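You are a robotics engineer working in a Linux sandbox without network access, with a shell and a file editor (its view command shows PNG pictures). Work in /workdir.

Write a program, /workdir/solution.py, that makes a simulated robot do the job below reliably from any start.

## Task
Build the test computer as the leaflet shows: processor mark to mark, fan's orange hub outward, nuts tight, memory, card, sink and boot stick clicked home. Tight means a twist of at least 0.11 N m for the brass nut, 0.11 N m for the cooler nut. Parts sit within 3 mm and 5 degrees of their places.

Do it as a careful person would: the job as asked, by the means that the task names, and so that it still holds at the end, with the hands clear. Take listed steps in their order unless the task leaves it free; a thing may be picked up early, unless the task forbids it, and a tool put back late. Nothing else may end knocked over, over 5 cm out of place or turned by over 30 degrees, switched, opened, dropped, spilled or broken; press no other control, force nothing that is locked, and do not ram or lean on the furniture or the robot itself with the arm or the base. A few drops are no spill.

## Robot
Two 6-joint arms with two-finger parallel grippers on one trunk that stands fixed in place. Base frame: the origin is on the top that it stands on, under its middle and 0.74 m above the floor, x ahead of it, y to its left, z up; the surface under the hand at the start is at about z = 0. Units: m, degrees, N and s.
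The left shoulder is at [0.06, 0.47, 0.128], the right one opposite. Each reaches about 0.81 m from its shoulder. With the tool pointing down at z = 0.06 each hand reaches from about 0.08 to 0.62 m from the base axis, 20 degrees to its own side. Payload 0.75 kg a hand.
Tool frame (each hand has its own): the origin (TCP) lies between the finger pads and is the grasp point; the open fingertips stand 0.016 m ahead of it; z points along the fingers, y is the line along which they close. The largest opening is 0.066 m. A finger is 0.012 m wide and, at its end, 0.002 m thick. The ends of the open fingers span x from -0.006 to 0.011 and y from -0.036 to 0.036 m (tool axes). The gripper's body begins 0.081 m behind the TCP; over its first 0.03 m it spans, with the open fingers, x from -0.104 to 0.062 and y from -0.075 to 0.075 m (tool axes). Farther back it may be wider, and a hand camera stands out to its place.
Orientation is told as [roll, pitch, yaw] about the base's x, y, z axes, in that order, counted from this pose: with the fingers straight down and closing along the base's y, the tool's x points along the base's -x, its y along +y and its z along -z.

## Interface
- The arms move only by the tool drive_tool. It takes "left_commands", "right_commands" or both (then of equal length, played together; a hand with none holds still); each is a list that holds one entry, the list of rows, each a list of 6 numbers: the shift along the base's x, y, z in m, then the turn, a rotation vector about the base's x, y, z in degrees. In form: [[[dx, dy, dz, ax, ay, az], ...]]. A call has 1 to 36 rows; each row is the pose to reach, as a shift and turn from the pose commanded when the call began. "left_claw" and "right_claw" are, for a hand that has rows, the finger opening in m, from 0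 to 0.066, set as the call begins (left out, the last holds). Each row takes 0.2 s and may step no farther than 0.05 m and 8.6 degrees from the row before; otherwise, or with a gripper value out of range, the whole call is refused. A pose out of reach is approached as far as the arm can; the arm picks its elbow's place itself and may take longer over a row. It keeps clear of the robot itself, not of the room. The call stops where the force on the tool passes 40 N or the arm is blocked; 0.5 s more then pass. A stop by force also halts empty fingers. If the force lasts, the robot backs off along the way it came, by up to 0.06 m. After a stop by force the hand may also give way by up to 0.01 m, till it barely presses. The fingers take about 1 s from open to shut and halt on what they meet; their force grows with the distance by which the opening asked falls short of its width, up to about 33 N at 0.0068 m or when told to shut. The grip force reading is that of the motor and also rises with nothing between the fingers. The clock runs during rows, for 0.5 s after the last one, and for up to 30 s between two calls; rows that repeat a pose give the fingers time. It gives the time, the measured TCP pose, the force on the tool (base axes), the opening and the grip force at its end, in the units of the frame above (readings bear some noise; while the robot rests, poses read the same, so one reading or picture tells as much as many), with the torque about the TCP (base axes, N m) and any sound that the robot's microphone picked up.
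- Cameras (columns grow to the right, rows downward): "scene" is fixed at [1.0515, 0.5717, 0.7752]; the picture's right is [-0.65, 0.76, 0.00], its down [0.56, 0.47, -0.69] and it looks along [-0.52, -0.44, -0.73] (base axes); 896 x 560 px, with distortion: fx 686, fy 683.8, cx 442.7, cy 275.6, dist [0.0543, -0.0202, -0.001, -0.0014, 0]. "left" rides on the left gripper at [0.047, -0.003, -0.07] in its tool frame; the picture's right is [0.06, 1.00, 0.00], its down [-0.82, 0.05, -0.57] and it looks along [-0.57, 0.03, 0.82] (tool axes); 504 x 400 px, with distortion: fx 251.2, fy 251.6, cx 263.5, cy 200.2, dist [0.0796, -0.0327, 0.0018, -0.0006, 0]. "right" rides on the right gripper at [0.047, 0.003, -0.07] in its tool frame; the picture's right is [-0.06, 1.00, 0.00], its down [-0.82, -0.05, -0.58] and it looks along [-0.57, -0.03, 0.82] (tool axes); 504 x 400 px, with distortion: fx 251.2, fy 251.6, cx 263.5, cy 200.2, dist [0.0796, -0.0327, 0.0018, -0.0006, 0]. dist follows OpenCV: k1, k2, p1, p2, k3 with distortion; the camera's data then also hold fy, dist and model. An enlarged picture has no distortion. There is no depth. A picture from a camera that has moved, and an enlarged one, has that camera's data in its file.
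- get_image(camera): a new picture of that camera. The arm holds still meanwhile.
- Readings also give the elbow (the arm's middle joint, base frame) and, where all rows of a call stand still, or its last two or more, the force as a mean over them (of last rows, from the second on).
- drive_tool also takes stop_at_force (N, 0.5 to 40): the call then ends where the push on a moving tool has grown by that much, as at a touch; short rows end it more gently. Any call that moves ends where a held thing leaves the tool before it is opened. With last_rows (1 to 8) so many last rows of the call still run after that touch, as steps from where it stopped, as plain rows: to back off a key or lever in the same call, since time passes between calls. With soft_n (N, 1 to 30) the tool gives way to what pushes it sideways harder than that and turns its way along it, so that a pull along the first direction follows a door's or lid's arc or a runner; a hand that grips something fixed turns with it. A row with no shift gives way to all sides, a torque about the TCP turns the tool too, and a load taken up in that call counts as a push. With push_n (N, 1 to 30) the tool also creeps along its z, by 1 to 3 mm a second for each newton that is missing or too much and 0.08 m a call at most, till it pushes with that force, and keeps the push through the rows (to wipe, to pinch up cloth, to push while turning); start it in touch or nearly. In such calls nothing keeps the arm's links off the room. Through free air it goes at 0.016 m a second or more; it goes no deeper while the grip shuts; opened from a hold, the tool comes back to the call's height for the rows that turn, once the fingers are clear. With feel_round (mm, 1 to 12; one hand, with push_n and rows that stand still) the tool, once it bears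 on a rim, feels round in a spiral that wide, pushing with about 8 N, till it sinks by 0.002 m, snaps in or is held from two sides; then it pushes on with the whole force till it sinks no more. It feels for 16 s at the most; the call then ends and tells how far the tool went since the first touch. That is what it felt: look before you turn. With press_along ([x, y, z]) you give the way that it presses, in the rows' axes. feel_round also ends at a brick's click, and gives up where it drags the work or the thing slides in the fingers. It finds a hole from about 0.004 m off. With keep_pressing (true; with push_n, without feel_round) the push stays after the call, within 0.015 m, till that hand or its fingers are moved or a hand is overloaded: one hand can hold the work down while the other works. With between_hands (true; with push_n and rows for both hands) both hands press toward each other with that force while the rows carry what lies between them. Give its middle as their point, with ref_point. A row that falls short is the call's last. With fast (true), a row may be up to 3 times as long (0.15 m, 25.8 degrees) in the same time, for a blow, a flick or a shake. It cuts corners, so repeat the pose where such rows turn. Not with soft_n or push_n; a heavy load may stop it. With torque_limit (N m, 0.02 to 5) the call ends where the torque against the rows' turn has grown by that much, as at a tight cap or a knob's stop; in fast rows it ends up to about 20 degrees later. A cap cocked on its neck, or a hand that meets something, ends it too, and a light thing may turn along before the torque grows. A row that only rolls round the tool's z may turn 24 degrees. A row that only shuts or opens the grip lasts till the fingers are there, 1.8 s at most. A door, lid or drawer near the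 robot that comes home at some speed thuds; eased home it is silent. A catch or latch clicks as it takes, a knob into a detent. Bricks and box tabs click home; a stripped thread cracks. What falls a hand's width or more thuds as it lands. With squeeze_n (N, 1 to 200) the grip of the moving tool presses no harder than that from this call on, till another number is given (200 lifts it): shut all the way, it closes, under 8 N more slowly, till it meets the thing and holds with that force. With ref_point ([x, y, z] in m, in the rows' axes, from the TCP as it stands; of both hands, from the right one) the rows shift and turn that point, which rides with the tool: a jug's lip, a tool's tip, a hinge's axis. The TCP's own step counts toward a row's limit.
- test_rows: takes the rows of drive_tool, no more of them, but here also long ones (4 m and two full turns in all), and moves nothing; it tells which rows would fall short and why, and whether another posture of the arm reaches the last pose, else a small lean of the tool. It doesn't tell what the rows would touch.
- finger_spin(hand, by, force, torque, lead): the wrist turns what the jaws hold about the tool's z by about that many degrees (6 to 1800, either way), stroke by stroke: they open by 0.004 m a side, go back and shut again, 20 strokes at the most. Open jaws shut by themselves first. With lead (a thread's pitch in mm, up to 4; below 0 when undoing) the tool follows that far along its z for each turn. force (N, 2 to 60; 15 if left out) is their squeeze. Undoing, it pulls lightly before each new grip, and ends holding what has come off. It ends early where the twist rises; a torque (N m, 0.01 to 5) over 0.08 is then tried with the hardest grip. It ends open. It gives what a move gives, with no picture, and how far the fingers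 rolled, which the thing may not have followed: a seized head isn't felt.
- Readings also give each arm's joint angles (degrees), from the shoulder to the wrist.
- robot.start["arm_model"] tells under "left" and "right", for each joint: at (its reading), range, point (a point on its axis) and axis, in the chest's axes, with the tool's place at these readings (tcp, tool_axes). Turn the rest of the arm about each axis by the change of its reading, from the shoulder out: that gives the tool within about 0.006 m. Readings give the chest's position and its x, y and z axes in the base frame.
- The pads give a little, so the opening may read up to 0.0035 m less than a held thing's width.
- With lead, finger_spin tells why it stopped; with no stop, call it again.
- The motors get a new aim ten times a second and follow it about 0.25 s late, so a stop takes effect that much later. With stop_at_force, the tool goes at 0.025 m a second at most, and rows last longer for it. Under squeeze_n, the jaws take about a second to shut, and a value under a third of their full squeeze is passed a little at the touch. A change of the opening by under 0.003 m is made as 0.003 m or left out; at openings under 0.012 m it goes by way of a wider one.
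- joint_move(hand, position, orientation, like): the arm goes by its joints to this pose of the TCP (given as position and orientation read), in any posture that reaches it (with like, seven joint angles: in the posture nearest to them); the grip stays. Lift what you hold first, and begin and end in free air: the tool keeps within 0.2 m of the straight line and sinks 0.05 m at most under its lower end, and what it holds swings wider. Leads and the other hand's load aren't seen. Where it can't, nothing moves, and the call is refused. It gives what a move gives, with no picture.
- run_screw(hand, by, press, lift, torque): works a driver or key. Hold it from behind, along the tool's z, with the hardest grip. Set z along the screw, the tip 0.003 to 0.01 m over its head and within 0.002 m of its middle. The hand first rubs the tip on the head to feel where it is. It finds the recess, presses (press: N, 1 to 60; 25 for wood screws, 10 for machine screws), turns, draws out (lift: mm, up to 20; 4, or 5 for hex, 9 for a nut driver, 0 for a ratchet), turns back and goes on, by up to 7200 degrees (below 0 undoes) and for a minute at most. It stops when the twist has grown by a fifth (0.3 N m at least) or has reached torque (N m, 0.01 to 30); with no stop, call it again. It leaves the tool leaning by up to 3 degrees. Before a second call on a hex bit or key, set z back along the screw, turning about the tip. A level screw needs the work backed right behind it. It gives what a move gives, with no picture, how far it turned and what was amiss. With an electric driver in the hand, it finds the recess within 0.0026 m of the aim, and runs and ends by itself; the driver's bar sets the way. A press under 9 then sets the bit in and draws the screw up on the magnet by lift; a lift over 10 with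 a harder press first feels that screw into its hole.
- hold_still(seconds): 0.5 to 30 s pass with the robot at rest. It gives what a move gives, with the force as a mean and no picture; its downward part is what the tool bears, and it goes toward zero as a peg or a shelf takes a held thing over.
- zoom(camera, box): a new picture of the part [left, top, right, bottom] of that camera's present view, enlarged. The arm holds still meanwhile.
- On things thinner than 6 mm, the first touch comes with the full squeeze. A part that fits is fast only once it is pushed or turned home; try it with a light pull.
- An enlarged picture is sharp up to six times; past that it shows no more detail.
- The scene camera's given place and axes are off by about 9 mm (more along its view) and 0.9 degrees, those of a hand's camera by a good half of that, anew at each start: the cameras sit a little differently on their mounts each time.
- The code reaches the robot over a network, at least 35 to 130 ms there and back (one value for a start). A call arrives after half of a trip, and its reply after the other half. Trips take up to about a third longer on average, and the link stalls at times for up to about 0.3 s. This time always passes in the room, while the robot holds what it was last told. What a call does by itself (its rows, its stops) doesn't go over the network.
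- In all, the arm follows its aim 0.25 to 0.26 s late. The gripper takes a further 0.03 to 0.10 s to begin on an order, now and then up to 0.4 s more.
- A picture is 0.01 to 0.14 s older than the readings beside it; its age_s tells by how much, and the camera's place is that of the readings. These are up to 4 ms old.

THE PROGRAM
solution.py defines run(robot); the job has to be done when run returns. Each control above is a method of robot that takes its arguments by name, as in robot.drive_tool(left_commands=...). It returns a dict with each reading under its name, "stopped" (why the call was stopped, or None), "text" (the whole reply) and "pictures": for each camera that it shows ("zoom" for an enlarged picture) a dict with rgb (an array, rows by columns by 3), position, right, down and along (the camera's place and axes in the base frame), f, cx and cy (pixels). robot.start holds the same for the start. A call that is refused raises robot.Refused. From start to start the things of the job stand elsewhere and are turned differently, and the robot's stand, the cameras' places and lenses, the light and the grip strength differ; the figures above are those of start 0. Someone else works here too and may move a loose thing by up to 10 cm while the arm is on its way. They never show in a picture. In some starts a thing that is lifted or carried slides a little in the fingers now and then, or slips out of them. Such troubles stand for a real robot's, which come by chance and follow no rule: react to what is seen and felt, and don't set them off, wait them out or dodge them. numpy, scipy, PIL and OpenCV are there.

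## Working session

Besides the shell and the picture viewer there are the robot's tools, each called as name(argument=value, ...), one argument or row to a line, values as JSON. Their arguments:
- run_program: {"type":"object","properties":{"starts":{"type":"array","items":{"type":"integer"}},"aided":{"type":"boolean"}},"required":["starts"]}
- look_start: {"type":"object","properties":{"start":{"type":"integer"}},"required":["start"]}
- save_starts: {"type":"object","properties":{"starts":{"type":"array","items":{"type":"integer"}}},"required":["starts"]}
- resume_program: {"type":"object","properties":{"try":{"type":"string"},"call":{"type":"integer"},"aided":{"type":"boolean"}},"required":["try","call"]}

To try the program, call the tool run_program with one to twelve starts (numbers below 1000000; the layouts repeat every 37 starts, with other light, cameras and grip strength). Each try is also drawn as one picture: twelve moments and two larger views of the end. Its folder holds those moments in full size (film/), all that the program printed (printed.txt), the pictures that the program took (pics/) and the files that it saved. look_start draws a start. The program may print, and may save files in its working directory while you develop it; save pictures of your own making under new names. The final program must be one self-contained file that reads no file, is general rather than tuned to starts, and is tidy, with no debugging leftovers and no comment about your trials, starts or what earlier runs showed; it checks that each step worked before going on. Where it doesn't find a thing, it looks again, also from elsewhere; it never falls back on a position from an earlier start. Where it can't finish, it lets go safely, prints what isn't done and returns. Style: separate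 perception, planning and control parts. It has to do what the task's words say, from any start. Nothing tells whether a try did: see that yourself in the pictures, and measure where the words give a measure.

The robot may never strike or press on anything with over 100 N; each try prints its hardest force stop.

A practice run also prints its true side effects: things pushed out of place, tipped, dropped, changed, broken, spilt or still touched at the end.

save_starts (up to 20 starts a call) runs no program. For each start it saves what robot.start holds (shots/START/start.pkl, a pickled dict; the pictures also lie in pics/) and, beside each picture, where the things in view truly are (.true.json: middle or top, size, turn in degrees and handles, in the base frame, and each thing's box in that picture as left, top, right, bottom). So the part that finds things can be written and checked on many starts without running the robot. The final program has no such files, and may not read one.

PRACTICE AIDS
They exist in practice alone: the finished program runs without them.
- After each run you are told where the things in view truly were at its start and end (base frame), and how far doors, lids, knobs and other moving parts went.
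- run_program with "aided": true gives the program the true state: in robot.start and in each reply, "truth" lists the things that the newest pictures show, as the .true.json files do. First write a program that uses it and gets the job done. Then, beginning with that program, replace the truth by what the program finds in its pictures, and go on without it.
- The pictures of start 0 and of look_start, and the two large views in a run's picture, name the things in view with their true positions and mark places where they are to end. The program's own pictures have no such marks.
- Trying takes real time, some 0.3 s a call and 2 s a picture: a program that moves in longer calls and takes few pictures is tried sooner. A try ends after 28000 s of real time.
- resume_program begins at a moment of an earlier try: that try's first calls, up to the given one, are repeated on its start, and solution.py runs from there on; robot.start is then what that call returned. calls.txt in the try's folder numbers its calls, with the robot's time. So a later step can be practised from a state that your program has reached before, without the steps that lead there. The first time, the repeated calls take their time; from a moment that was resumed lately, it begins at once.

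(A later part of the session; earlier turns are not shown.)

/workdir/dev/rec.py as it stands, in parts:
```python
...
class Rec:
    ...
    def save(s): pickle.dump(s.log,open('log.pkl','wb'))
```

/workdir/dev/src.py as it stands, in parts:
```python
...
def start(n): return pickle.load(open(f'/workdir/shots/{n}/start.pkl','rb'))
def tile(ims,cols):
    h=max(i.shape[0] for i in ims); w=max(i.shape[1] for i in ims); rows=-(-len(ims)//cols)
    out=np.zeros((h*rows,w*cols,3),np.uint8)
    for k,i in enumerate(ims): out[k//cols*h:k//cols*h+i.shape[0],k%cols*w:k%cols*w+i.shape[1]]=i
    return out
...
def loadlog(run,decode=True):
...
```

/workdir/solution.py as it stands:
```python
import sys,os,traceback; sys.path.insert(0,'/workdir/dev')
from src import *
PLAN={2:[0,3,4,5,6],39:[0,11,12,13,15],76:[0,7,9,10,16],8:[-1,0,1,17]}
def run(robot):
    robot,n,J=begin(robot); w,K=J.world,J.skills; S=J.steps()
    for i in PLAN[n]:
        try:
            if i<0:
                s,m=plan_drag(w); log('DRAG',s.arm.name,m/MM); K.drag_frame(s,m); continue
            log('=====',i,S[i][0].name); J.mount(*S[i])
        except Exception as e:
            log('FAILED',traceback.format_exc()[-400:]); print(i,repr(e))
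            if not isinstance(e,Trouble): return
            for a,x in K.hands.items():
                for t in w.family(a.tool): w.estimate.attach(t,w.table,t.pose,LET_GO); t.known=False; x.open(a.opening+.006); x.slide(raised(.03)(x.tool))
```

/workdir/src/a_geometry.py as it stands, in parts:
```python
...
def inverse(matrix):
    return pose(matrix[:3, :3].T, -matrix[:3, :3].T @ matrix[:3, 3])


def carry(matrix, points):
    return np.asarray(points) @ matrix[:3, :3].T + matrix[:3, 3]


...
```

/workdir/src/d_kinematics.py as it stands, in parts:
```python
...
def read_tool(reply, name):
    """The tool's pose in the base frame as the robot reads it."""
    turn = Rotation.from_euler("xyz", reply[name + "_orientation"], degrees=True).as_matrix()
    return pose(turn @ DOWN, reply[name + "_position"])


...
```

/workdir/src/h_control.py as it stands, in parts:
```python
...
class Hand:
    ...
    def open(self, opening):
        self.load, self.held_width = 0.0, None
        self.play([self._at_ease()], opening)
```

View /workdir/pics/t.png

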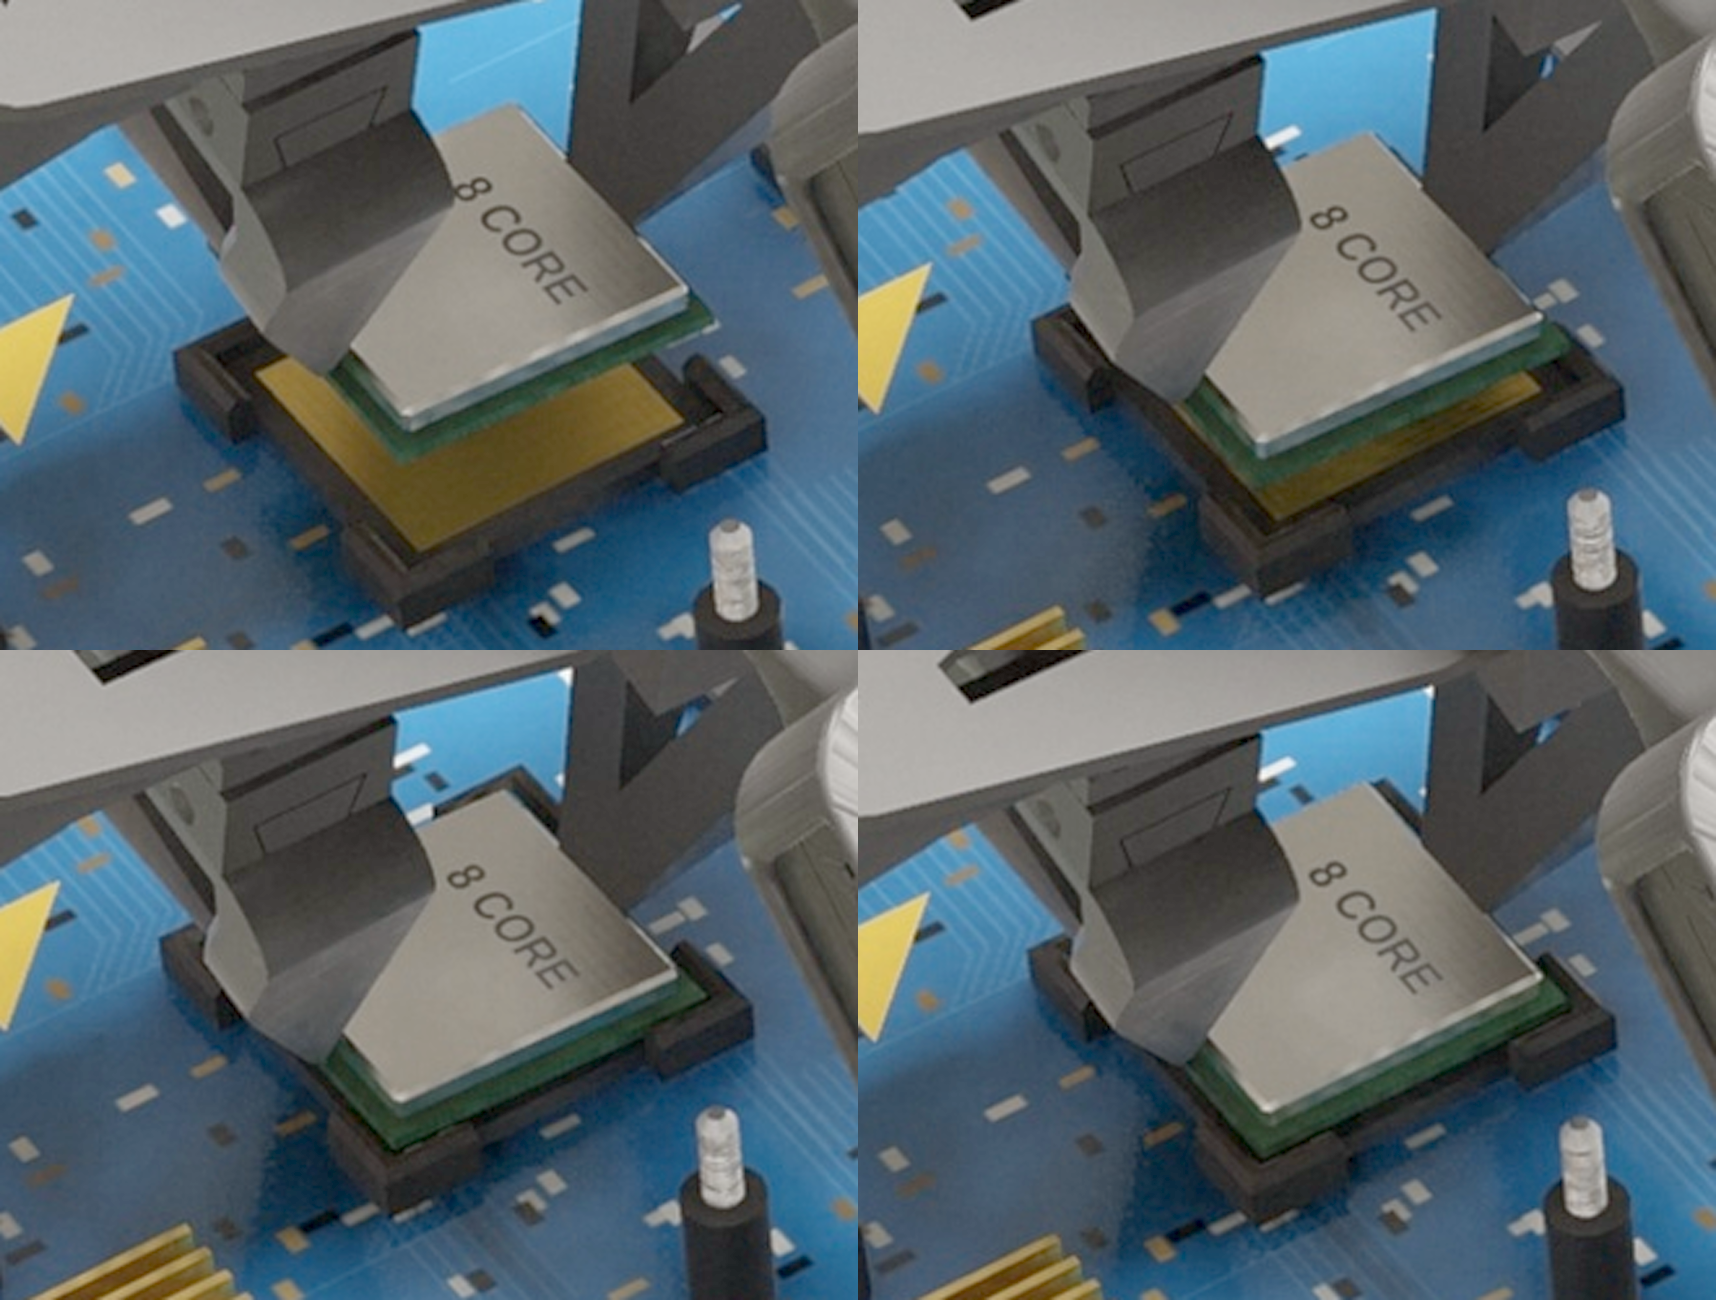

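```bash
cd /workdir; f(){ grep -v '#' runs/$1/log.txt | grep -v 'stroke \|lifted\|peck' | sed 's/\] \[[-0-9. ]*\]$/]/; s/  */ /g' | cut -c1-110; }; f 013_start76 | sed -n '10,200p' | awk '!(/lower/ && ++c>400)' | head -150
```

```text
[44 60] PLACED main board False [-1.3 -0.5 -1.1 0.1 0.2 -0. ]
[44 60] ===== 7 tower cooler
[44 60] ROUTE tower cooler [('l', 4, 45), ('l', 5, 45)] False
[52 77] at grasp 1.33 [-1.71 1.99 0.2 ]
[53 78] grip tower cooler 39.7 40.0 33.0
[58 84] sight [1 1 1 0]
[62 87] sight [1 1 1 0]
[68 93] lower 6.0 1 [ 0. -0.1 7.3 0.5 0.8 0.3]
[69 94] lower 2.0 2 [ 0.2 -0.2 1.9 1.1 1.2 0.3]
[70 94] lower -0.5 4 [ 0.8 -0.3 1.7 1. 1.1 0.3]
[74 97] PLACED tower cooler False [ 1.2 -1.1 0.8 0.2 -0. 0.1]
[74 97] ===== 9 cooler nut
[74 97] ROUTE cooler nut [('l', 2, 15), ('l', 3, 15), ('r', 2, 22), ('r', 4, 23)] False
[80 112] at grasp 0.45 [-2.8 -0.51 -0.61]
[81 114] grip cooler nut 14.9 15.7 33.1
[85 120] sight [1 1]
[88 123] lower -0.5 1.5 [-0.1 -0.1 -0.5 0.7 0.7 0.6]
[90 126] ROUTE cooler nut [('r', 2, 22), ('r', 4, 23)] False
[98 145] at grasp 0.62 [ 0.6 1.6 -1. ]
[99 146] grip cooler nut 14.9 15.7 33.1
[105 159] sight [1 1 1 0]
[108 161] sight [1 1 1 0]
[110 164] lower 3.2 1 [ 0.4 -0.3 5.1 -0.3 0.2 0.5]
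[111 164] lower 3.2 5 [ 0.4 -0.3 5.1 -0.3 0.3 0.7]
[114 165] sight [1 1 1 0]
[120 171] lower 3.2 1 [-0.2 -0.9 5. -0.8 0.7 1.4]
[121 172] lower 3.2 5 [-0.1 -0.5 5. -0.7 0.6 1.7]
[128 178] lower 3.2 1 [ 0.5 0.5 8.2 -0.7 0.7 2. ]
[129 179] lower 3.2 5 [ 0.5 0.4 8.1 -0.2 0.3 1.7]
[136 186] lower 3.2 1 [ 0.3 -0.3 5.3 -0.4 0.8 2. ]
[137 186] lower 3.2 5 [ 0.2 -0.3 5.3 -0.3 0.8 2.2]
[144 192] lower 3.2 1 [ 0.1 -0.4 5.1 -0.1 0.5 1.1]
[145 193] lower 3.2 5 [ 0.1 -0.5 5.1 -0.1 0.4 1.1]
[152 199] lower 3.2 1 [ 0.2 -0.6 5.4 -0.6 0. 0.5]
[153 200] lower 3.2 5 [ 0.2 -0.6 5.4 -0.6 0.1 0.4]
[156 201] sight [1 1 1 0]
[162 207] lower 3.2 1 [ 0.3 0.7 7.7 -0.3 0.3 0.6]
[163 208] lower 3.2 5 [ 0.5 0.6 7.5 -0.3 0.3 0.9]
[170 214] lower 3.2 1 [-1.9 1.6 8.8 -0.3 0.8 2.5]
[171 215] lower 3.2 5 [-1.7 2. 8.7 0.1 0.6 1.7]
[178 221] lower 3.2 1 [ 0.3 -0.6 4.5 -0.8 0.7 1.8]
[179 222] lower 2.0 2 [ 0.3 -0.5 4.5 -0.3 0.7 1.5]
[180 223] lower 2.0 2 [ 0.3 -0.5 4.5 -0.3 0.6 1.7]
[181 224] lower 2.0 2 [ 0.3 -0.4 4.5 -0.2 0.7 1.7]
[182 225] lower -0.5 4 [ 0.5 -0.2 4.5 -0.1 0.5 2.1]
[187 227] PLACED cooler nut False [ 0.5 -0.4 4.1 -0. 0.5 2.2]
[187 227] STROKE right 52.5 52.6
[195 239] at grasp 0.89 [5.99 3.12 0.02]
[213 277] NUT 4.14 4.54 [ 0.4 -2. 4.5 0.5 2.1 -100.6]
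[231 317] NUT 4.54 3.88 [ 0.1 -1.7 3.9 0.5 2. -102. ]
[249 356] NUT 3.88 2.94 [ 0.4 -2.1 2.9 -0.3 1.5 -112.1]
[267 395] NUT 2.94 2.36 [ 0.6 -2.6 2.4 -0.4 0.1 -108.7]
[285 434] NUT 2.36 1.23 [ 0.5 -2.5 1.2 -0.2 0.3 -109. ]
[302 476] NUT 1.23 0.47 [ 0. -0.2 0.5 -0.3 0.1 -105.1]
[307 482] SCREWED cooler nut [ 0.4 -0.5 0.2 -0.1 0.4 -105.1]
[307 482] ===== 10 fan
[307 482] ROUTE fan [('l', 2, 30), ('l', 2, 30), ('r', 4, 30), ('r', 3, 30)] False
[308 488] travel left 9 12.09
[315 500] at grasp 0.62 [ 1.91 -1.7 -1. ]
[316 502] grip fan 24.2 25.0 32.9
[318 503] travel left 21 9.53
[321 517] sight [1 1]
[326 521] lower -0.5 1.5 [ 0.6 -1.3 0.8 -0.2 0.4 -0.1]
[328 524] ROUTE fan [('r', 5, 30), ('r', 3, 30)] False
[336 538] at grasp 1.92 [ 8.27 12.21 2.22]
[337 540] grip fan 24.2 25.0 32.9
[339 541] travel right 13 2.49
[343 552] sight [1 1 1 1]
[346 554] sight [1 1 1 1]
[352 560] lower 41.0 1 [ 0.2 1.1 42.7 -0.7 -0.9 0.2]
[353 561] lower 41.0 5 [-1.9 0.3 40.2 -0.8 -0. 0.1]
[354 562] lower 12.0 2 [ 1.4 -0.1 17.7 -2.1 0.7 -0.6]
[355 563] lower 12.0 2 [ 1.5 -0. 14.8 -1.9 0.5 -0.6]
[356 564] lower 12.0 2 [ 1.5 -0. 14.7 -1.9 0.6 -0.6]
[357 565] lower 9.5 0 [ 1.6 -0.1 12.9 -2.1 0.3 -0.6]
[362 567] PLACED fan False [ 1. 1.9 3.1 0.2 -0. 0.1]
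[362 567] ===== 16 slim drive
[362 567] ROUTE slim drive [('l', 1, 8), ('l', 2, 8)] False
[370 583] at grasp 0.57 [ 2.51 -1.69 -2.7 ]
[371 584] grip slim drive 8.4 9.7 33.0
[376 588] sight [1 1 0 1]
[379 590] sight [1 1 1 1]
[385 596] lower 29.0 1 [-1. -1. 32.1 1.9 0.2 0. ]
[386 596] lower 29.0 5 [-1.6 -0.3 23.7 2.4 0.9 0.1]
[387 597] lower 2.0 2 [-1.1 -0.1 6.3 2. 0.5 0.2]
[388 598] lower 2.0 2 [-1.1 -0.2 5.2 1.9 0.5 0.2]
[389 599] lower 2.0 2 [-1.2 -0.2 3.7 1.8 0.6 0.2]
[390 600] lower -0.5 4 [-1.1 0.1 1.8 1.8 0.5 0.1]
[394 603] PLACED slim drive False [-1.5 -0.4 1.7 -0. 0.4 -0.2]
```

```bash
cd /workdir; cat > /tmp/nut.py <<'E'
from src import *
for run,name in (('013_start76','right'),('013_start8','right')):
    L=loadlog(run,False); out=[]
    for i,(n,k,r) in enumerate(L):
        if n=='drive_tool' and abs(k.get(name+'_claw',1)-.0067)<1e-4:
            T=read_tool(r,name); M=np.array(r[name+'_torque']); F=np.array(r[name+'_force']); Mp=M+np.cross(-T[:3,:3]@PAD,F)
            out.append(f"{i}:{len(k[name+'_commands'][0])} {M[2]:.2f}/{Mp[2]:.2f}/{-T[:3,2]@M:.2f} F{F[2]:.0f} {r[name+'_opening']*1e3:.1f}")
    print(run,len(out)); print(' | '.join(out))
E
./py /tmp/nut.py; grep -v '#' runs/013_start8/log.txt | grep -v 'stroke \|lifted\|peck' | sed 's/  */ /g' | cut -c1-110 | head -60
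```

```text
013_start76 49
196:8 0.04/0.10/-0.07 F-4 14.9 | 198:8 0.04/0.12/-0.04 F-6 14.6 | 200:8 0.09/0.14/0.03 F-3 14.9 | 202:8 0.01/0.08/-0.09 F-4 14.9 | 204:8 0.07/0.14/0.03 F-4 14.9 | 206:8 0.01/0.09/-0.05 F-5 14.6 | 208:8 0.11/0.17/-0.01 F-2 14.6 | 210:8 0.11/0.17/0.03 F-6 14.9 | 214:8 0.02/0.06/-0.07 F-1 14.9 | 216:8 0.02/0.07/-0.04 F-3 14.9 | 218:8 -0.01/0.06/-0.07 F-6 14.6 | 220:8 0.09/0.14/0.00 F-4 14.9 | 222:8 0.14/0.19/-0.00 F-4 14.9 | 224:8 0.01/0.07/-0.12 F-2 14.9 | 226:8 0.06/0.12/-0.14 F-2 14.9 | 228:8 0.06/0.12/-0.07 F-4 14.9 | 232:8 0.05/0.10/0.03 F-4 14.9 | 234:8 0.00/0.05/-0.05 F-3 14.9 | 236:8 0.05/0.12/-0.06 F-4 14.9 | 238:8 0.06/0.11/-0.01 F-3 14.9 | 240:8 0.04/0.11/0.03 F-2 14.9 | 242:8 0.08/0.14/0.07 F-6 14.9 | 244:8 0.06/0.11/0.04 F-3 14.9 | 246:8 0.02/0.08/0.02 F-4 14.9 | 250:8 0.05/0.07/-0.07 F-1 14.9 | 252:8 0.03/0.09/-0.03 F-3 14.6 | 254:8 0.03/0.07/-0.08 F-3 14.6 | 256:8 0.05/0.07/-0.07 F1 14.9 | 258:8 0.01/0.06/-0.11 F-3 14.9 | 260:8 0.08/0.14/0.08 F-2 14.6 | 262:8 0.01/0.07/-0.08 F-2 14.9 | 264:8 0.04/0.10/-0.05 F-4 14.9 | 268:8 0.05/0.08/-0.03 F-2 14.9 | 270:8 0.07/0.13/0.04 F-3 14.9 | 272:8 -0.01/0.04/-0.06 F-3 14.9 | 274:8 0.09/0.12/0.00 F-2 14.9 | 276:8 0.05/0.10/-0.08 F-2 14.9 | 278:8 0.09/0.14/-0.06 F-2 14.9 | 280:8 0.06/0.11/0.02 F-5 14.9 | 282:8 0.04/0.09/-0.06 F-4 14.9 | 286:8 0.11/0.15/-0.00 F-2 14.9 | 288:10 0.07/0.13/0.03 F-2 14.9 | 290:10 0.13/0.19/-0.01 F-3 14.9 | 292:10 0.27/0.33/0.08 F-4 14.9 | 294:10 0.13/0.19/0.11 F-1 14.9 | 296:10 0.18/0.24/-0.03 F-3 14.9 | 298:10 0.15/0.22/0.07 F-5 14.9 | 300:10 0.13/0.20/0.01 F-6 14.9 | 303:10 0.09/0.15/0.07 F-4 14.9
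013_start8 19
118:18 0.07/0.12/0.04 F-2 14.8 | 120:18 0.09/0.13/0.07 F-2 14.8 | 122:18 0.03/0.07/0.01 F-1 14.8 | 124:18 0.05/0.08/0.02 F0 15.1 | 127:18 0.06/0.10/0.02 F-1 14.8 | 129:18 0.06/0.10/0.03 F0 14.8 | 131:18 0.07/0.11/0.05 F0 14.8 | 133:18 0.10/0.14/0.07 F-1 14.8 | 136:20 0.12/0.16/0.09 F-1 14.8 | 138:20 0.07/0.10/0.04 F1 14.8 | 140:20 0.04/0.07/0.03 F-1 14.8 | 142:20 0.08/0.10/0.05 F2 14.8 | 145:20 0.06/0.09/0.02 F-0 14.8 | 147:20 0.02/0.05/-0.01 F-1 14.8 | 149:20 0.10/0.14/0.07 F-0 14.8 | 151:20 0.09/0.12/0.07 F1 14.8 | 154:20 0.13/0.16/0.11 F-1 15.1 | 156:20 0.19/0.23/0.16 F-1 14.8 | 158:20 0.13/0.17/0.11 F0 14.8
[16 31] DRAG right [-35. -19. 0.]
[23 41] haul [-3.1 -3.93] [-19.64 2.36 -0.11] [15.4 12.71 0.88]
[24 42] haul [-7.3 -6.63] [-13.15 7.79 -0.22] [15.6 12.7 -0.72]
[25 42] haul [-10.13 -5.05] [-12.06 8. -0.31] [12.4 5.41 1.7 ]
[26 43] haul [-12.45 -2.96] [-11.07 8.31 -0.1 ] [ 8.8 -6.59 3.13]
[27 44] haul [-14.29 -0.33] [-10.57 8.21 -0.3 ] [10.6 -6.29 0.93]
[28 45] haul [-15.96 2.39] [-10.06 7.92 -0.29] [13.59 -7.97 8.04]
[29 46] haul [-17.51 5.07] [-5.55 4.8 0.72] [12.3 -7.79 1.24]
[30 46] haul [-18.21 6.9 ] [ 8.5 -3.89 1.37] [12.9 -4.09 1.43]
[34 49] frame [-49.1 -10.3 -0. -0. 0. 0.5]
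[34 49] ===== 0 main board
[34 49] ROUTE main board [('r', 1, 8), ('r', 4, 7)] False
[41 58] at grasp 1.19 [-0.5 -0.5 0.7]
[42 59] grip main board 44.2 44.5 33.1
[44 60] travel right 17 1.91
[47 66] sight [0 1 1 1] [-1.3 -2.9 17.5 -0.6 0.2 -0. ]
[51 69] sight [0 1 1 1] [ 0.3 -0.7 10.4 -0. 0.1 0.1]
[57 74] lower 5.0 1 [ 0.3 0.7 6.4 0.3 -0.1 0.1] [-3.1 -3.6 -2.19]
[58 75] lower 2.0 2 [ 0.1 0.1 1.2 -0. 0.1 0. ] [-2.8 -3.4 -1.69]
[59 75] lower -0.5 4 [ 0.3 0.6 -0.1 0.1 -0. 0.1] [-5.2 -7.7 -0.18]
[63 78] PLACED main board False [ 0.3 0.5 -0.3 -0.1 0.1 -0.1]
[63 78] ===== 1 brass nut
[63 78] ROUTE brass nut [('l', 2, 23), ('l', 2, 23), ('r', 2, 15), ('r', 1, 15)] False
[71 91] at grasp 0.67 [ 0.3 0.69 -2.8 ]
[72 92] grip brass nut 14.8 15.7 32.8
[74 93] travel left 27 0.17
[77 104] sight [1 1] [-0.1 0.7 15. 0.2 -0.4 0.5]
[79 106] lower -0.5 1.5 [ 0.2 -0.8 0.6 0.3 -0.2 -0.6] [-2.2 0.31 3.7 ]
[81 108] ROUTE brass nut [('r', 2, 15), ('r', 1, 15)] False
[89 123] at grasp 0.62 [-1.3 -1.5 -0.8]
[90 124] grip brass nut 14.8 15.7 32.9
[95 130] sight [1 1 1 1] [-1. 0.9 20.7 0.3 0.3 -0.1]
[99 132] sight [1 1 1 0] [ 0.6 -0. 12.6 -0.1 0.8 -0.2]
[105 137] lower 3.2 1 [-0.5 -0.3 2.9 -0.8 1.1 -0. ] [-5.51 -6.88 2.22]
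[106 138] lower -0.5 4 [-0.6 -0.3 2.9 -0.6 1. -0.1] [ 4. 3.52 10.09]
[110 140] PLACED brass nut False [-0.5 -0.5 3.7 -0.1 0.4 -0.1]
[110 140] STROKE right 127.5 7.47
[117 148] at grasp 0.51 [-2.01 -2.39 1.4 ]
[126 182] NUT 3.7 2.01 [ 0.2 0. 2. -0. 0.1 -60. ]
[135 217] NUT 2.01 0.62 [ 0.1 0.1 0.6 0. 0.1 -60. ]
[144 253] NUT 0.62 -0.24 [ 0.1 0. -0.2 0. 0.1 -60. ]
[153 289] NUT -0.24 -0.5 [ 0.1 -0.1 -0.5 0.2 0. -60. ]
[162 314] SCREWED brass nut [ -0.4 -0.4 -0.2 0.3 -0.1 -59.9]
[162 314] ===== 17 slim drive
[162 314] ROUTE slim drive [('l', 1, 8), ('l', 1, 8)] False
[167 323] at grasp 0.26 [1.6 0. 2.4]
[168 324] grip slim drive 8.6 9.7 33.0
[173 329] sight [1 1 1 0] [-1.5 0.4 49.9 -0.1 -0.2 0.1]
[176 330] sight [1 1 1 0] [ 1.1 -0.1 37.3 0.5 0.3 -0.2]
[182 336] lower 29.0 1 [ 1. -0.2 34.5 0.8 0.2 0.2] [-9.2 7.33 6.47]
[183 336] lower 29.0 5 [ 0.9 -0.1 34.5 0.9 0.1 0.1] [-6.41 6.24 10.07]
[186 337] sight [1 1 1 0] [ 1.1 1.1 34.6 0.8 -0.1 0. ]
[189 340] lower 29.0 1 [ 2.4 -1.3 34.8 0.8 -0.2 -0. ] [-7.79 7.72 2.97]
[190 341] lower 29.0 5 [ 2.4 -1.1 34.6 1.1 -0.4 -0.2] [ 3.07 -2.87 14.51]
[197 346] lower 29.0 1 [ 0.5 -0.6 34.4 0.6 0.2 -0.1] [-10.99 8.63 3.76]
[198 347] lower 29.0 5 [-0.1 -1.2 34. 0.7 0.4 -0.2] [-7.01 3.94 9.68]
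[205 353] lower 29.0 1 [-0.9 -0.1 32.9 0.8 0.2 -0.2] [-7.7 6.42 3.07]
[206 353] lower 29.0 5 [-1.1 -0.2 32.8 0.9 0.4 -0.1] [-7.2 5.82 5.67]
[213 359] lower 29.0 1 [-0.3 -0.2 33.2 0.8 0. -0.1] [-9.89 8.02 2.26]
[214 360] lower 29.0 5 [-0.3 -0.5 33.1 0.9 0.2 0. ] [-10. 7.43 5.97]
```

```bash
cd /workdir; for r in runs/012_*; do echo $r; grep -v '#' $r/log.txt | grep -i 'stroke\|spin\|tight\|TEXT\|twist' | sed 's/  */ /g' | cut -c1-200 | tail -22; done; grep -n "spin\|def strok\|torque" runs/012_start2/solution.py | head -20
```

```text
runs/012_start113
[137 256] TEXT stopped in row 3 (left hand): the torque grew by the amount asked; the commanded pose is now the measured one
runs/012_start2
runs/012_start39
runs/012_start76
[30 61] TEXT the left tool went since the first touch: [0.0073, -0.0001, -0.009] | stopped in row 2 (left hand): it sank and bears again, or is held from two sides; the commanded pose is now the measu
[33 78] TEXT heard: thud | fingers rolled: 46.0 | strokes: 1 | stopped: the grip shut on nothing
[33 78] spin [ 19.5 1.5 0.1 7.2 -3.5 -69.3] [ 0.07 0.02 -0.01]
[34 80] TEXT fingers rolled: 0.0 | strokes: 0 | stopped: the jaws are shut, and hold nothing
[34 80] spin [ 19.3 1.6 -0.2 7.3 -3.5 -69.3] [ 0.08 0. -0.04]
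[35 82] TEXT fingers rolled: 0.0 | strokes: 0 | stopped: the jaws are shut, and hold nothing
[35 82] spin [ 19.1 1.5 -0.5 7.3 -3.4 -69.3] [ 0.07 0.03 -0.02]
33:            x.call('finger_spin',hand='left',by=1200,force=30,torque=.2,lead=.7); log('spin',dd(seat.pose,th.pose),x.torque)
41:            ok=x.follow(path,free=False,shortest=.04,**({'torque_limit':.2} if n!=39 else {})); log('turn',stroke,a,dd(P0,th.pose),x.torque)
42:            tight+=(not ok) or x.torque[2]>.2
```

```bash
cd /workdir; grep -v '#' runs/013_start8/log.txt | grep -v 'stroke \|lifted\|peck' | sed 's/  */ /g' | cut -c1-110 | tail -n +61; grep -v '#' runs/013_start39/log.txt | grep -v 'stroke \|lifted\|peck' | sed 's/\] \[[-0-9. ]*\]$/]/; s/  */ /g' | cut -c1-100 | tail -n +10 | grep -v "sight" | head -130 | paste - - | cut -c1-190
```

```text
[221 365] lower 29.0 1 [ 3.8 -1.5 34.9 0.7 -0.5 0.1] [-8.1 6.32 3.57]
[222 366] lower 29.0 5 [ 3.7 -1.6 34.7 0.9 -0.6 -0. ] [ 2.77 -2.36 15.31]
[225 367] sight [1 1 1 0] [ 2. 0.3 35.9 0. -0.3 0.1]
[229 370] lower 29.0 1 [ 0.6 0.2 33.1 0. -0. 0. ] [-10.79 9.32 3.66]
[230 371] lower 29.0 5 [ 0.1 0.2 25.6 0.5 0.6 -0.1] [-0.7 -1.09 1.8 ]
[231 372] lower 2.0 2 [-0.8 0.6 6.9 1.6 1.9 -0.1] [-8.11 5.74 9.77]
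[232 373] lower 2.0 2 [-0.7 0.6 5.2 1.5 1.8 -0.1] [ 2.68 -2.78 8.91]
[233 374] lower 2.0 2 [-0.6 0.5 3.7 1.4 1.7 -0.2] [ 3.08 -3.68 7.31]
[234 374] lower -0.5 4 [-0.8 0.4 2.1 1.3 1.6 -0.2] [ 1.38 -2.98 8.81]
[239 377] PLACED slim drive False [ 0.6 1.1 2.9 -0.1 0.1 -0.1]
[40 55] ===== 11 memory stick	[40 55] ROUTE memory stick [('l', 2, 30), ('l', 1, 44), ('r', 1, 44), ('r', 3, 22)] True
[47 69] at grasp 0.64 [ 0.51 -0.59 -4. ]	[48 70] grip memory stick 5.5 6.6 32.9
[56 83] meet 0.66 [ 0.4 0.3 -1. ]	[60 86] meet 0.99 [-0.9 0.9 -1.7]
[61 87] grip memory stick 5.5 6.6 33.0	[79 112] lower 2.0 1 [ 0.5 0.2 1. -1. 0.1 -0.1]
[80 113] lower -0.5 4 [ 0.5 0.3 0.8 -1.1 0.1 -0. ]	[81 114] push 8 [-0.6 0.3 -0.8 -0.2 0. 0.1]
[82 114] push 12 [-0.6 0.3 -0.8 -0.3 0.1 0.1]	[83 115] push 16 [-0.6 0.5 -0.7 -0.5 0.1 0.1]
[84 116] push 20 [-0.5 0.5 -0.8 -0.5 0.1 0.1]	[85 117] push 24 [-0.5 0.5 -0.8 -0.6 0.2 0.1]
[89 119] PLACED memory stick False [-0. 0.1 0.8 0.3 0.3 0. ]	[97 134] push 8 [-0.3 0.5 -0.2 0.2 0.2 -0.1]
[98 135] push 12 [-0.6 -0.2 -0.4 -0. 0.3 0.1]	[99 136] push 16 [-0.1 0.5 -0.7 0.2 0.2 0.1]
[100 137] push 20 [ 0. 0.4 -0.8 0.1 0.2 0.1]	[101 138] TEXT heard: snap
[101 138] push 24 [ 0.1 -0.3 -1.5 -0.2 0.4 0.2]	[103 139] PRESSED memory stick True [ 0.3 0.3 1.3 0.3 -0. 0. ]
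[103 139] ===== 12 memory stick	[103 139] ROUTE memory stick [('l', 1, 23), ('l', 1, 35), ('r', 1, 35), ('r', 5, 30)] True
[111 151] at grasp 1.16 [ 1.31 1.01 -3.99]	[112 152] grip memory stick 5.5 6.6 33.2
[120 165] meet 0.31 [1. 2.2 0.81]	[123 167] meet 0.88 [-0.1 -0.4 1.6]
[124 168] grip memory stick 5.5 6.6 33.5	[141 193] lower 2.0 1 [-0. 0.7 3.2 -0.4 0.4 0.1]
[142 194] lower -0.5 4 [ 0.1 0.4 1.4 -0.8 0.2 0.1]	[143 194] push 8 [-0.3 -0.1 -1. -0.2 0.1 -0.1]
[144 195] push 12 [-0.5 -0.1 -1.4 -0.2 0.1 -0.1]	[145 196] push 16 [-0.4 -0.1 -1.4 -0.2 0.1 -0.1]
[146 197] push 20 [-0.4 0. -1.4 -0.2 0.2 -0.3]	[147 198] push 24 [-0.4 0. -1.3 -0.1 0.1 -0.7]
[151 200] PLACED memory stick False [-0.2 0.1 0.7 -0.2 0.5 -0.1]	[161 217] push 8 [-0.4 0.2 -0.1 0.1 0.1 0. ]
[162 218] push 12 [ 0. 0.5 -0.2 0.2 0. -0.1]	[163 219] push 16 [ 0.1 0.5 -0.4 0.1 0.1 0. ]
[164 219] push 20 [ 0.1 0.7 -0.5 -0. -0. 0.1]	[165 220] push 24 [ 0.5 -0.3 -0.4 -0.2 -0.1 -0. ]
[166 221] push 28 [ 0.4 -0.7 -0.4 -0.1 -0. -0. ]	[167 222] push 32 [ 0.4 -0.7 -0.5 -0.1 -0. -0. ]
[168 223] TEXT heard: snap	[168 223] push 36 [-0.5 -0.4 -1.3 -0.1 0.2 0. ]
[170 224] PRESSED memory stick True [ 0.3 0.3 1.2 0.3 -0.1 -0. ]	[170 224] ===== 13 video card
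[170 224] ROUTE video card [('r', 2, 23), ('r', 3, 23)] False	[175 230] at grasp 0.35 [ 2.2 0.8 -0.39]
[176 231] grip video card 30.4 30.8 33.2	[178 233] travel right 6 0.47
[194 248] lower 4.0 1 [ 1.2 0.6 8.5 0.4 -1.3 0.1]	[195 249] lower 4.0 5 [ 1.1 0.5 8.5 0.4 -1.2 0.1]
[204 255] lower 4.0 1 [ 1.3 0.6 8.6 0.4 -0.5 -0. ]	[205 256] lower 4.0 5 [ 1.3 1.1 8.5 0.5 -0.5 -0.1]
[212 262] lower 4.0 1 [ 1.2 0.4 8.7 0.3 -1.1 -0.2]	[213 263] lower 4.0 5 [ 1.3 1.3 8.7 0.4 -1.1 -0.1]
[220 268] lower 4.0 1 [ 0.5 -1. 7.6 -0.2 -0.4 -0.1]	[221 269] lower 4.0 5 [ 0.8 -0.5 7.5 -0.1 -0.5 -0.2]
[228 275] lower 4.0 1 [-1.6 2.3 9.6 0.4 -0.1 -0.1]	[229 276] lower 4.0 5 [-1.5 2.6 9.4 0.6 0.2 -0. ]
[236 282] lower 4.0 1 [ 1.1 0.9 3.6 0.1 -0.2 0.2]	[237 283] lower -0.5 4 [ 1.1 1.1 3.4 0.1 -0.2 0.1]
[238 284] push 8 [ 0.1 0.2 0.1 -0. 0.1 0.1]	[239 284] push 12 [ 0.1 0.2 -0. -0.1 0.1 0.2]
[240 285] push 16 [-0. 0.2 -0.1 -0.1 0.1 0.2]	[241 286] push 20 [-0. 0.2 -1. -0.3 0.2 0.4]
[242 287] TEXT heard: snap	[242 287] push 24 [-0. 0.1 -1.6 -0.6 0.4 0.4]
[246 290] PLACED video card True [ 0.4 -0.3 0.8 -0.3 -0.1 0.1]	[246 290] ===== 15 boot stick
[246 290] ROUTE boot stick [('l', 3, 45), ('l', 5, 45)] False	[254 304] at grasp 1.18 [-0.5 0.3 -0.5]
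[255 305] grip boot stick 7.8 9.1 33.0	[269 318] lower 5.0 1 [ 0.2 -0. 8. 0.8 0.1 -0.2]
[270 319] lower 5.0 5 [ 0.4 -0.1 6.7 0.7 -0.1 -0.5]	[279 326] lower 5.0 1 [ 0. 0.2 6.9 0.1 -0.5 -1. ]
[280 326] lower 5.0 5 [ 0.1 0. 6.9 0. -0.3 -1. ]	[287 332] lower 5.0 1 [ 0.9 -0.3 8.6 -0.6 -0.6 -0.7]
[288 333] lower 5.0 5 [ 0.7 -0.4 6.8 -0.4 0.5 0.5]	[295 339] lower 5.0 1 [ 0.5 -1.2 10.6 -1.7 -0.2 -0.2]
[296 340] lower 5.0 5 [ 0.4 -0.4 7.4 -1.6 0. -0.3]	[303 346] lower 5.0 1 [ 0.2 -0.8 8.4 -1. -0.5 0.2]
[304 347] lower 5.0 5 [ 0.3 -0.8 7.1 -1.1 -0. 0.6]	[309 351] lower 5.0 1 [ 1.2 -1.2 10.2 -1.1 -0.3 -0.1]
[310 352] lower 5.0 5 [ 0.9 -1.4 6.8 -1.1 0.2 0.2]	[319 359] lower 5.0 1 [ 1.1 0.1 8. -0.3 -0.2 0.3]
[320 359] lower 5.0 5 [ 1. 0.1 7.3 -0.3 -0.7 -0.3]	[327 365] lower 5.0 1 [ 0.3 0.2 8.3 -0.5 -0.6 0.4]
[328 366] lower 5.0 5 [ 0.4 0.3 7.5 -0.5 -0.4 0.2]	[335 372] lower 5.0 1 [ 0.2 -0.2 8.2 -1.6 -0. -0.2]
[336 373] lower 5.0 5 [ 0.2 -0.2 6.8 -1.3 -0.4 -0.3]	[343 379] lower 5.0 1 [ 0.5 -2.6 10.9 -2.1 -0.8 -1.1]
[344 380] lower 5.0 5 [ 0.2 -2.8 10.8 -2.1 0.3 -0.2]	[349 384] lower 5.0 1 [ 1.2 -1.7 10.3 -0.8 -0.7 -0.4]
[350 385] lower 5.0 5 [ 1.2 -1.7 10.2 -0.9 -0.6 -0.3]	[356 390] lower 5.0 1 [ 2.1 -0.7 10.3 -0.2 -0.2 1. ]
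[357 391] lower 5.0 5 [ 1.2 -1. 5.9 -0.2 -0.3 0.4]	[358 392] lower 2.0 2 [ 1.2 -1. 5.8 -0.2 -0.2 0.5]
[359 393] lower 2.0 2 [ 1.1 -1.1 5.8 -0.6 0.3 0.8]	[360 394] lower 2.0 2 [ 1. -1.1 5.8 -0.6 0.3 0.7]
[361 394] lower -0.5 4 [ 1.1 -1.1 5.6 -1. -0. 0.1]	[362 395] push 8 [-0. -0.2 -0.1 0. -0. -0. ]
[363 396] TEXT heard: snap	[363 396] push 12 [ 0.2 -0.3 -3.9 0.1 -0.2 -0.5]
[367 399] PLACED boot stick True [ 0.5 -0.1 1.7 -1.2 -0.2 -0. ]	
```

```bash
cd /workdir; sed -n 25,50p runs/012_start2/solution.py; cat > /tmp/nut2.py <<'E'
from src import *
for run in ('012_start39','012_start113','012_start2'):
    L=loadlog(run,False); out=[]; name='left'
    for i,(n,k,r) in enumerate(L):
        if n=='drive_tool' and r[name+'_opening']<.0156 and r[name+'_opening']>.013 and len(k.get(name+'_commands',[[]])[0])>4 and i>30:
            T=read_tool(r,name); M=np.array(r[name+'_torque']); F=np.array(r[name+'_force'])
            out.append(f"{len(k[name+'_commands'][0])}:{M[2]:.2f}/{-T[:3,2]@M:.2f} F{F[2]:.0f} g{r[name+'_grip_force']:.0f}")
    print(run,len(out),np.degrees(np.arccos(-T[2,2]))); print(' | '.join(out))
L=loadlog('013_start8',False); print([ (k['right_claw'],r['right_grip_force']) for n,k,r in L[118:126] if 'right_claw' in k])
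E
./py /tmp/nut2.py
```

```text
        seat=Seat(seat.base,inverse(seat.base.pose)@leg.leave.place); x=K.hands[arm]
        K.pick(th,leg.take); return x,leg,seat
    th=w.brass_nuts[1]; th.kind.depth=7; ARC=120
    x,leg,seat=direct(Lf,th,Seat(F,at(-66,89,138)),[twisted(-ARC/2*DEG),twisted(-ARC*DEG)])
    if n==76:
        x.travel(K.tool_over(th,seat,.022)); K.sight(x,th,seat); x.slide(K.tool_over(th,seat,.011,np.array([.0015,.0015,0]))); log('before',dd(seat.pose,th.pose))
        x.play([x.command]*2,push_n=8,feel_round=4,press_along=[0,0,-1]); x._lose_track(); log('after',dd(seat.pose,th.pose),x.force); K.sight(x,th,seat)
        for i in range(3):
            x.call('finger_spin',hand='left',by=1200,force=30,torque=.2,lead=.7); log('spin',dd(seat.pose,th.pose),x.torque)
            if 'tight' in x.reply['text'] or 'twist' in x.reply['text']: break
        return
    th.kind.depth=9; K.set_in(x,th,seat); c=seat.pose[:3,3]; tight=0
    for stroke in range(40):
        T0=x.tool; P0=th.pose; h=K.height(th,seat); step=ARC if stroke<(11 if n==39 else 100) else 10
        for a in range(step,ARC+1,step):
            path=Lf.joints_for(np.array([turn_about(Z*-b*DEG,c)@shift(-Z*.001)@T0 for b in range(a-step+10,a+1,10)]))[0]
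            ok=x.follow(path,free=False,shortest=.04,**({'torque_limit':.2} if n!=39 else {})); log('turn',stroke,a,dd(P0,th.pose),x.torque)
            tight+=(not ok) or x.torque[2]>.2
        P1=th.pose; x.set_claw(.021)
        w.estimate.attach(th,F,inverse(F.pose)@pose(seat.pose[:3,:3],np.r_[seat.pose[:2,3],P1[2,3]]),spread((.3,.3,1),(1,1,.01)))
        T1=th.pose@leg.leave.grasp; now=-(np.r_[difference(P0,P1)][5])/DEG
        x.follow(Lf.joints_for(np.array([turn_about(Z*-a*DEG,c)@T1 for a in np.linspace(now,0,10)]))[0],shortest=.04)
        if stroke%3==2 or tight:
            w.estimate.loosen(F,JOSTLED)
            for cam in('left','scene'): eyes.inspect(cam,th,F)
            log('NUT',stroke,dd(seat.pose,th.pose)); c=seat.pose[:3,3]
012_start39 11 7.1342476334661304
16:0.04/0.02 F-4 g33 | 16:0.09/0.07 F0 g33 | 16:0.07/0.04 F-0 g33 | 16:0.05/0.07 F0 g33 | 16:0.04/0.02 F-0 g33 | 16:0.12/0.09 F0 g33 | 16:0.09/0.06 F-1 g33 | 16:0.10/0.08 F1 g33 | 16:0.05/0.03 F-0 g33 | 16:0.05/0.04 F0 g34 | 16:0.08/0.05 F-0 g33
012_start113 21 8.000000000000071
16:0.07/0.07 F-3 g33 | 16:0.09/0.06 F0 g33 | 16:0.08/0.08 F-1 g33 | 16:0.07/0.05 F-0 g33 | 16:0.08/0.07 F-0 g33 | 16:0.08/0.09 F0 g33 | 16:0.09/0.09 F0 g33 | 16:0.12/0.09 F1 g33 | 16:0.11/0.10 F0 g33 | 16:0.09/0.06 F0 g33 | 16:0.09/0.08 F0 g33 | 16:0.11/0.09 F-0 g33 | 16:0.08/0.09 F-1 g33 | 16:0.06/0.06 F-0 g34 | 16:0.08/0.07 F1 g33 | 16:0.09/0.07 F1 g33 | 16:0.07/0.06 F1 g32 | 16:0.24/0.23 F-0 g34 | 16:0.22/0.21 F0 g33 | 16:0.19/0.18 F0 g33 | 16:-0.17/-0.16 F1 g33
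012_start2 0 8.000000000000071

[(0.006699999999999998, 24.0), (0.0207, 0.0), (0.006699999999999998, 23.8), (0.0207, 0.0), (0.006699999999999998, 23.8), (0.0207, 0.0), (0.006699999999999998, 24.0), (0.0207, 0.0)]
```

```bash
cd /workdir; grep 'push\|snap' runs/013_start39/log.txt | sed 's/  */ /g; s/\[[-0-9. ]*\] \[/[/2' | cut -c1-100 | awk '{printf "%s | ", $0} END{print ""}' | sed 's/\[[0-9]* [0-9]*\] //g' | fold -w 200
```

```text
push 8 [-0.6 0.3 -0.8 -0.2 0. 0.1] [-3.22 -5.62 7.78] | push 12 [-0.6 0.3 -0.8 -0.3 0.1 0.1] [-3.94 -4.13 12.98] | push 16 [-0.6 0.5 -0.7 -0.5 0.1 0.1] [-2.64 -4.13 15.38] | push 20 [-0.5 0.5 -0.8 -0.
5 0.1 0.1] [-2.55 -3.44 18.09] | push 24 [-0.5 0.5 -0.8 -0.6 0.2 0.1] [-1.56 -3.45 21.79] | push 8 [-0.3 0.5 -0.2 0.2 0.2 -0.1] [-1.82 -1.72 8.69] | push 12 [-0.6 -0.2 -0.4 -0. 0.3 0.1] [-3.53 -4.42 1
1.68] | push 16 [-0.1 0.5 -0.7 0.2 0.2 0.1] [-2.34 -2.33 15.09] | push 20 [ 0. 0.4 -0.8 0.1 0.2 0.1] [-1.95 -1.84 18.39] | TEXT heard: snap | push 24 [ 0.1 -0.3 -1.5 -0.2 0.4 0.2] [-4.45 -3.84 19.68] 
| push 8 [-0.3 -0.1 -1. -0.2 0.1 -0.1] [-1.02 -0.71 6.7 ] | push 12 [-0.5 -0.1 -1.4 -0.2 0.1 -0.1] [-3.33 -4.82 11.08] | push 16 [-0.4 -0.1 -1.4 -0.2 0.1 -0.1] [-2.15 -2.03 17.69] | push 20 [-0.4 0. -
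1.4 -0.2 0.2 -0.3] [-2.75 -6.13 17.38] | push 24 [-0.4 0. -1.3 -0.1 0.1 -0.7] [-0.36 -1.34 23.2 ] | push 8 [-0.4 0.2 -0.1 0.1 0.1 0. ] [-2.43 -1.92 9.19] | push 12 [ 0. 0.5 -0.2 0.2 0. -0.1] [ 1.66 1.
78 13.11] | push 16 [ 0.1 0.5 -0.4 0.1 0.1 0. ] [-2.45 -3.13 16.09] | push 20 [ 0.1 0.7 -0.5 -0. -0. 0.1] [ 0.04 0.06 19.8 ] | push 24 [ 0.5 -0.3 -0.4 -0.2 -0.1 -0. ] [ 3.14 1.86 20.51] | push 28 [ 0.
4 -0.7 -0.4 -0.1 -0. -0. ] [-1.87 -2.14 24.79] | push 32 [ 0.4 -0.7 -0.5 -0.1 -0. -0. ] [-3.58 -3.05 27.88] | TEXT heard: snap | push 36 [-0.5 -0.4 -1.3 -0.1 0.2 0. ] [-2.28 -1.65 29.19] | push 8 [ 0.
1 0.2 0.1 -0. 0.1 0.1] [-6.72 -7.8 4.87] | push 12 [ 0.1 0.2 -0. -0.1 0.1 0.2] [-5.83 -8.21 8.87] | push 16 [-0. 0.2 -0.1 -0.1 0.1 0.2] [-0.44 -1.53 15.1 ] | push 20 [-0. 0.2 -1. -0.3 0.2 0.4] [-6.84 
-7.72 14.77] | TEXT heard: snap | push 24 [-0. 0.1 -1.6 -0.6 0.4 0.4] [ -7.55 -11.32 15.56] | push 8 [-0. -0.2 -0.1 0. -0. -0. ] [-2.73 3.29 10.59] | TEXT heard: snap | push 12 [ 0.2 -0.3 -3.9 0.1 -0.
2 -0.5] [-1.63 0.69 10.5 ] | 
```

```bash
cd /workdir
./py - <<'E'
from src import *
for n in range(20):
    T=[]
    for c in('scene','left','right'): T+=json.load(open(f'/workdir/shots/{n}/pics/000_{c}.true.json'))['things']
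    F=next(t for t in T if t['name']=='test frame'); lay=inverse(at(F['centre'][0]*1e3,F['centre'][1]*1e3,0,F['yaw']-90)); seen=set(); o=[]
    nom={'cooler fan':(-90,235),'tower cooler':(-90,375),'chipset sink':(90,300),'video card':(-99,-319)}
    for t in T:
        p=carry(lay,t['centre'])/MM; key=(t['name'],tuple(t['centre']))
        if key in seen: continue
        seen.add(key)
        if t['name'] in nom and np.hypot(*(p[:2]-nom[t['name']]))>8 or 'nut' in t['name'] and not(abs(p[0]-145)<3 or abs(p[0]+72)<3):
            o.append(f"{t['name'].split()[-1] if 'nut' not in t['name'] else t['name'][0]}({p[0]:.0f},{p[1]:.0f},{t['foot_top_z'][0]*1e3:.0f}" +('' if 'nut' in t['name'] else f",y{t['yaw']-90:.0f}")+(f",t{t['tilt']}" if t['tilt']>2 else '')+')')
    print(n,' '.join(o))
ims=[]
for n in (1,14):
    S=start(n); ims.append(cv2.resize(S['pictures']['scene']['rgb'][20:220,130:430],None,fx=3,fy=3,interpolation=cv2.INTER_CUBIC))
L=loadlog('010_start1'); print([(i,k['camera']) for i,(n,k,r) in enumerate(L) if n=='zoom'])
save(tile(ims,2),'t')
E
```

```text
0 fan(-218,273,0,y-248)
1 fan(-258,279,0,y-194) sink(143,371,4,y-94) c(43,454,0)
2 fan(-192,261,0,y-200) b(184,289,0) sink(110,302,4,y-177) c(187,357,0)
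3 cooler(-100,333,4,y-196) b(154,454,0) c(-109,433,4)
4 
5 fan(-243,277,0,y-146)
6 b(187,351,0)
7 b(185,325,0) c(132,303,4) c(134,350,4)
8 fan(-254,271,0,y-134) b(74,507,0) sink(-72,283,4,y-258) c(185,419,0)
9 b(179,186,0)
10 c(130,337,4)
11 b(185,400,0) c(158,335,4) c(118,351,4)
12 c(132,470,0)
13 cooler(-97,420,4,y89) c(185,384,0) c(131,292,4)
14 c(137,312,4) card(-209,-417,0,y-181,t90)
15 b(181,453,0) c(130,336,4) c(-60,273,4)
16 b(150,454,0) c(-62,272,4)
17 fan(-217,282,0,y69) c(172,453,0)
18 b(184,312,0) c(184,349,0)
19 sink(-64,280,4,y-95) c(155,290,4) c(151,335,4)
[(5, 'scene'), (6, 'scene'), (7, 'scene'), (9, 'left'), (11, 'left'), (13, 'left'), (16, 'right'), (18, 'right'), (20, 'right')]
```

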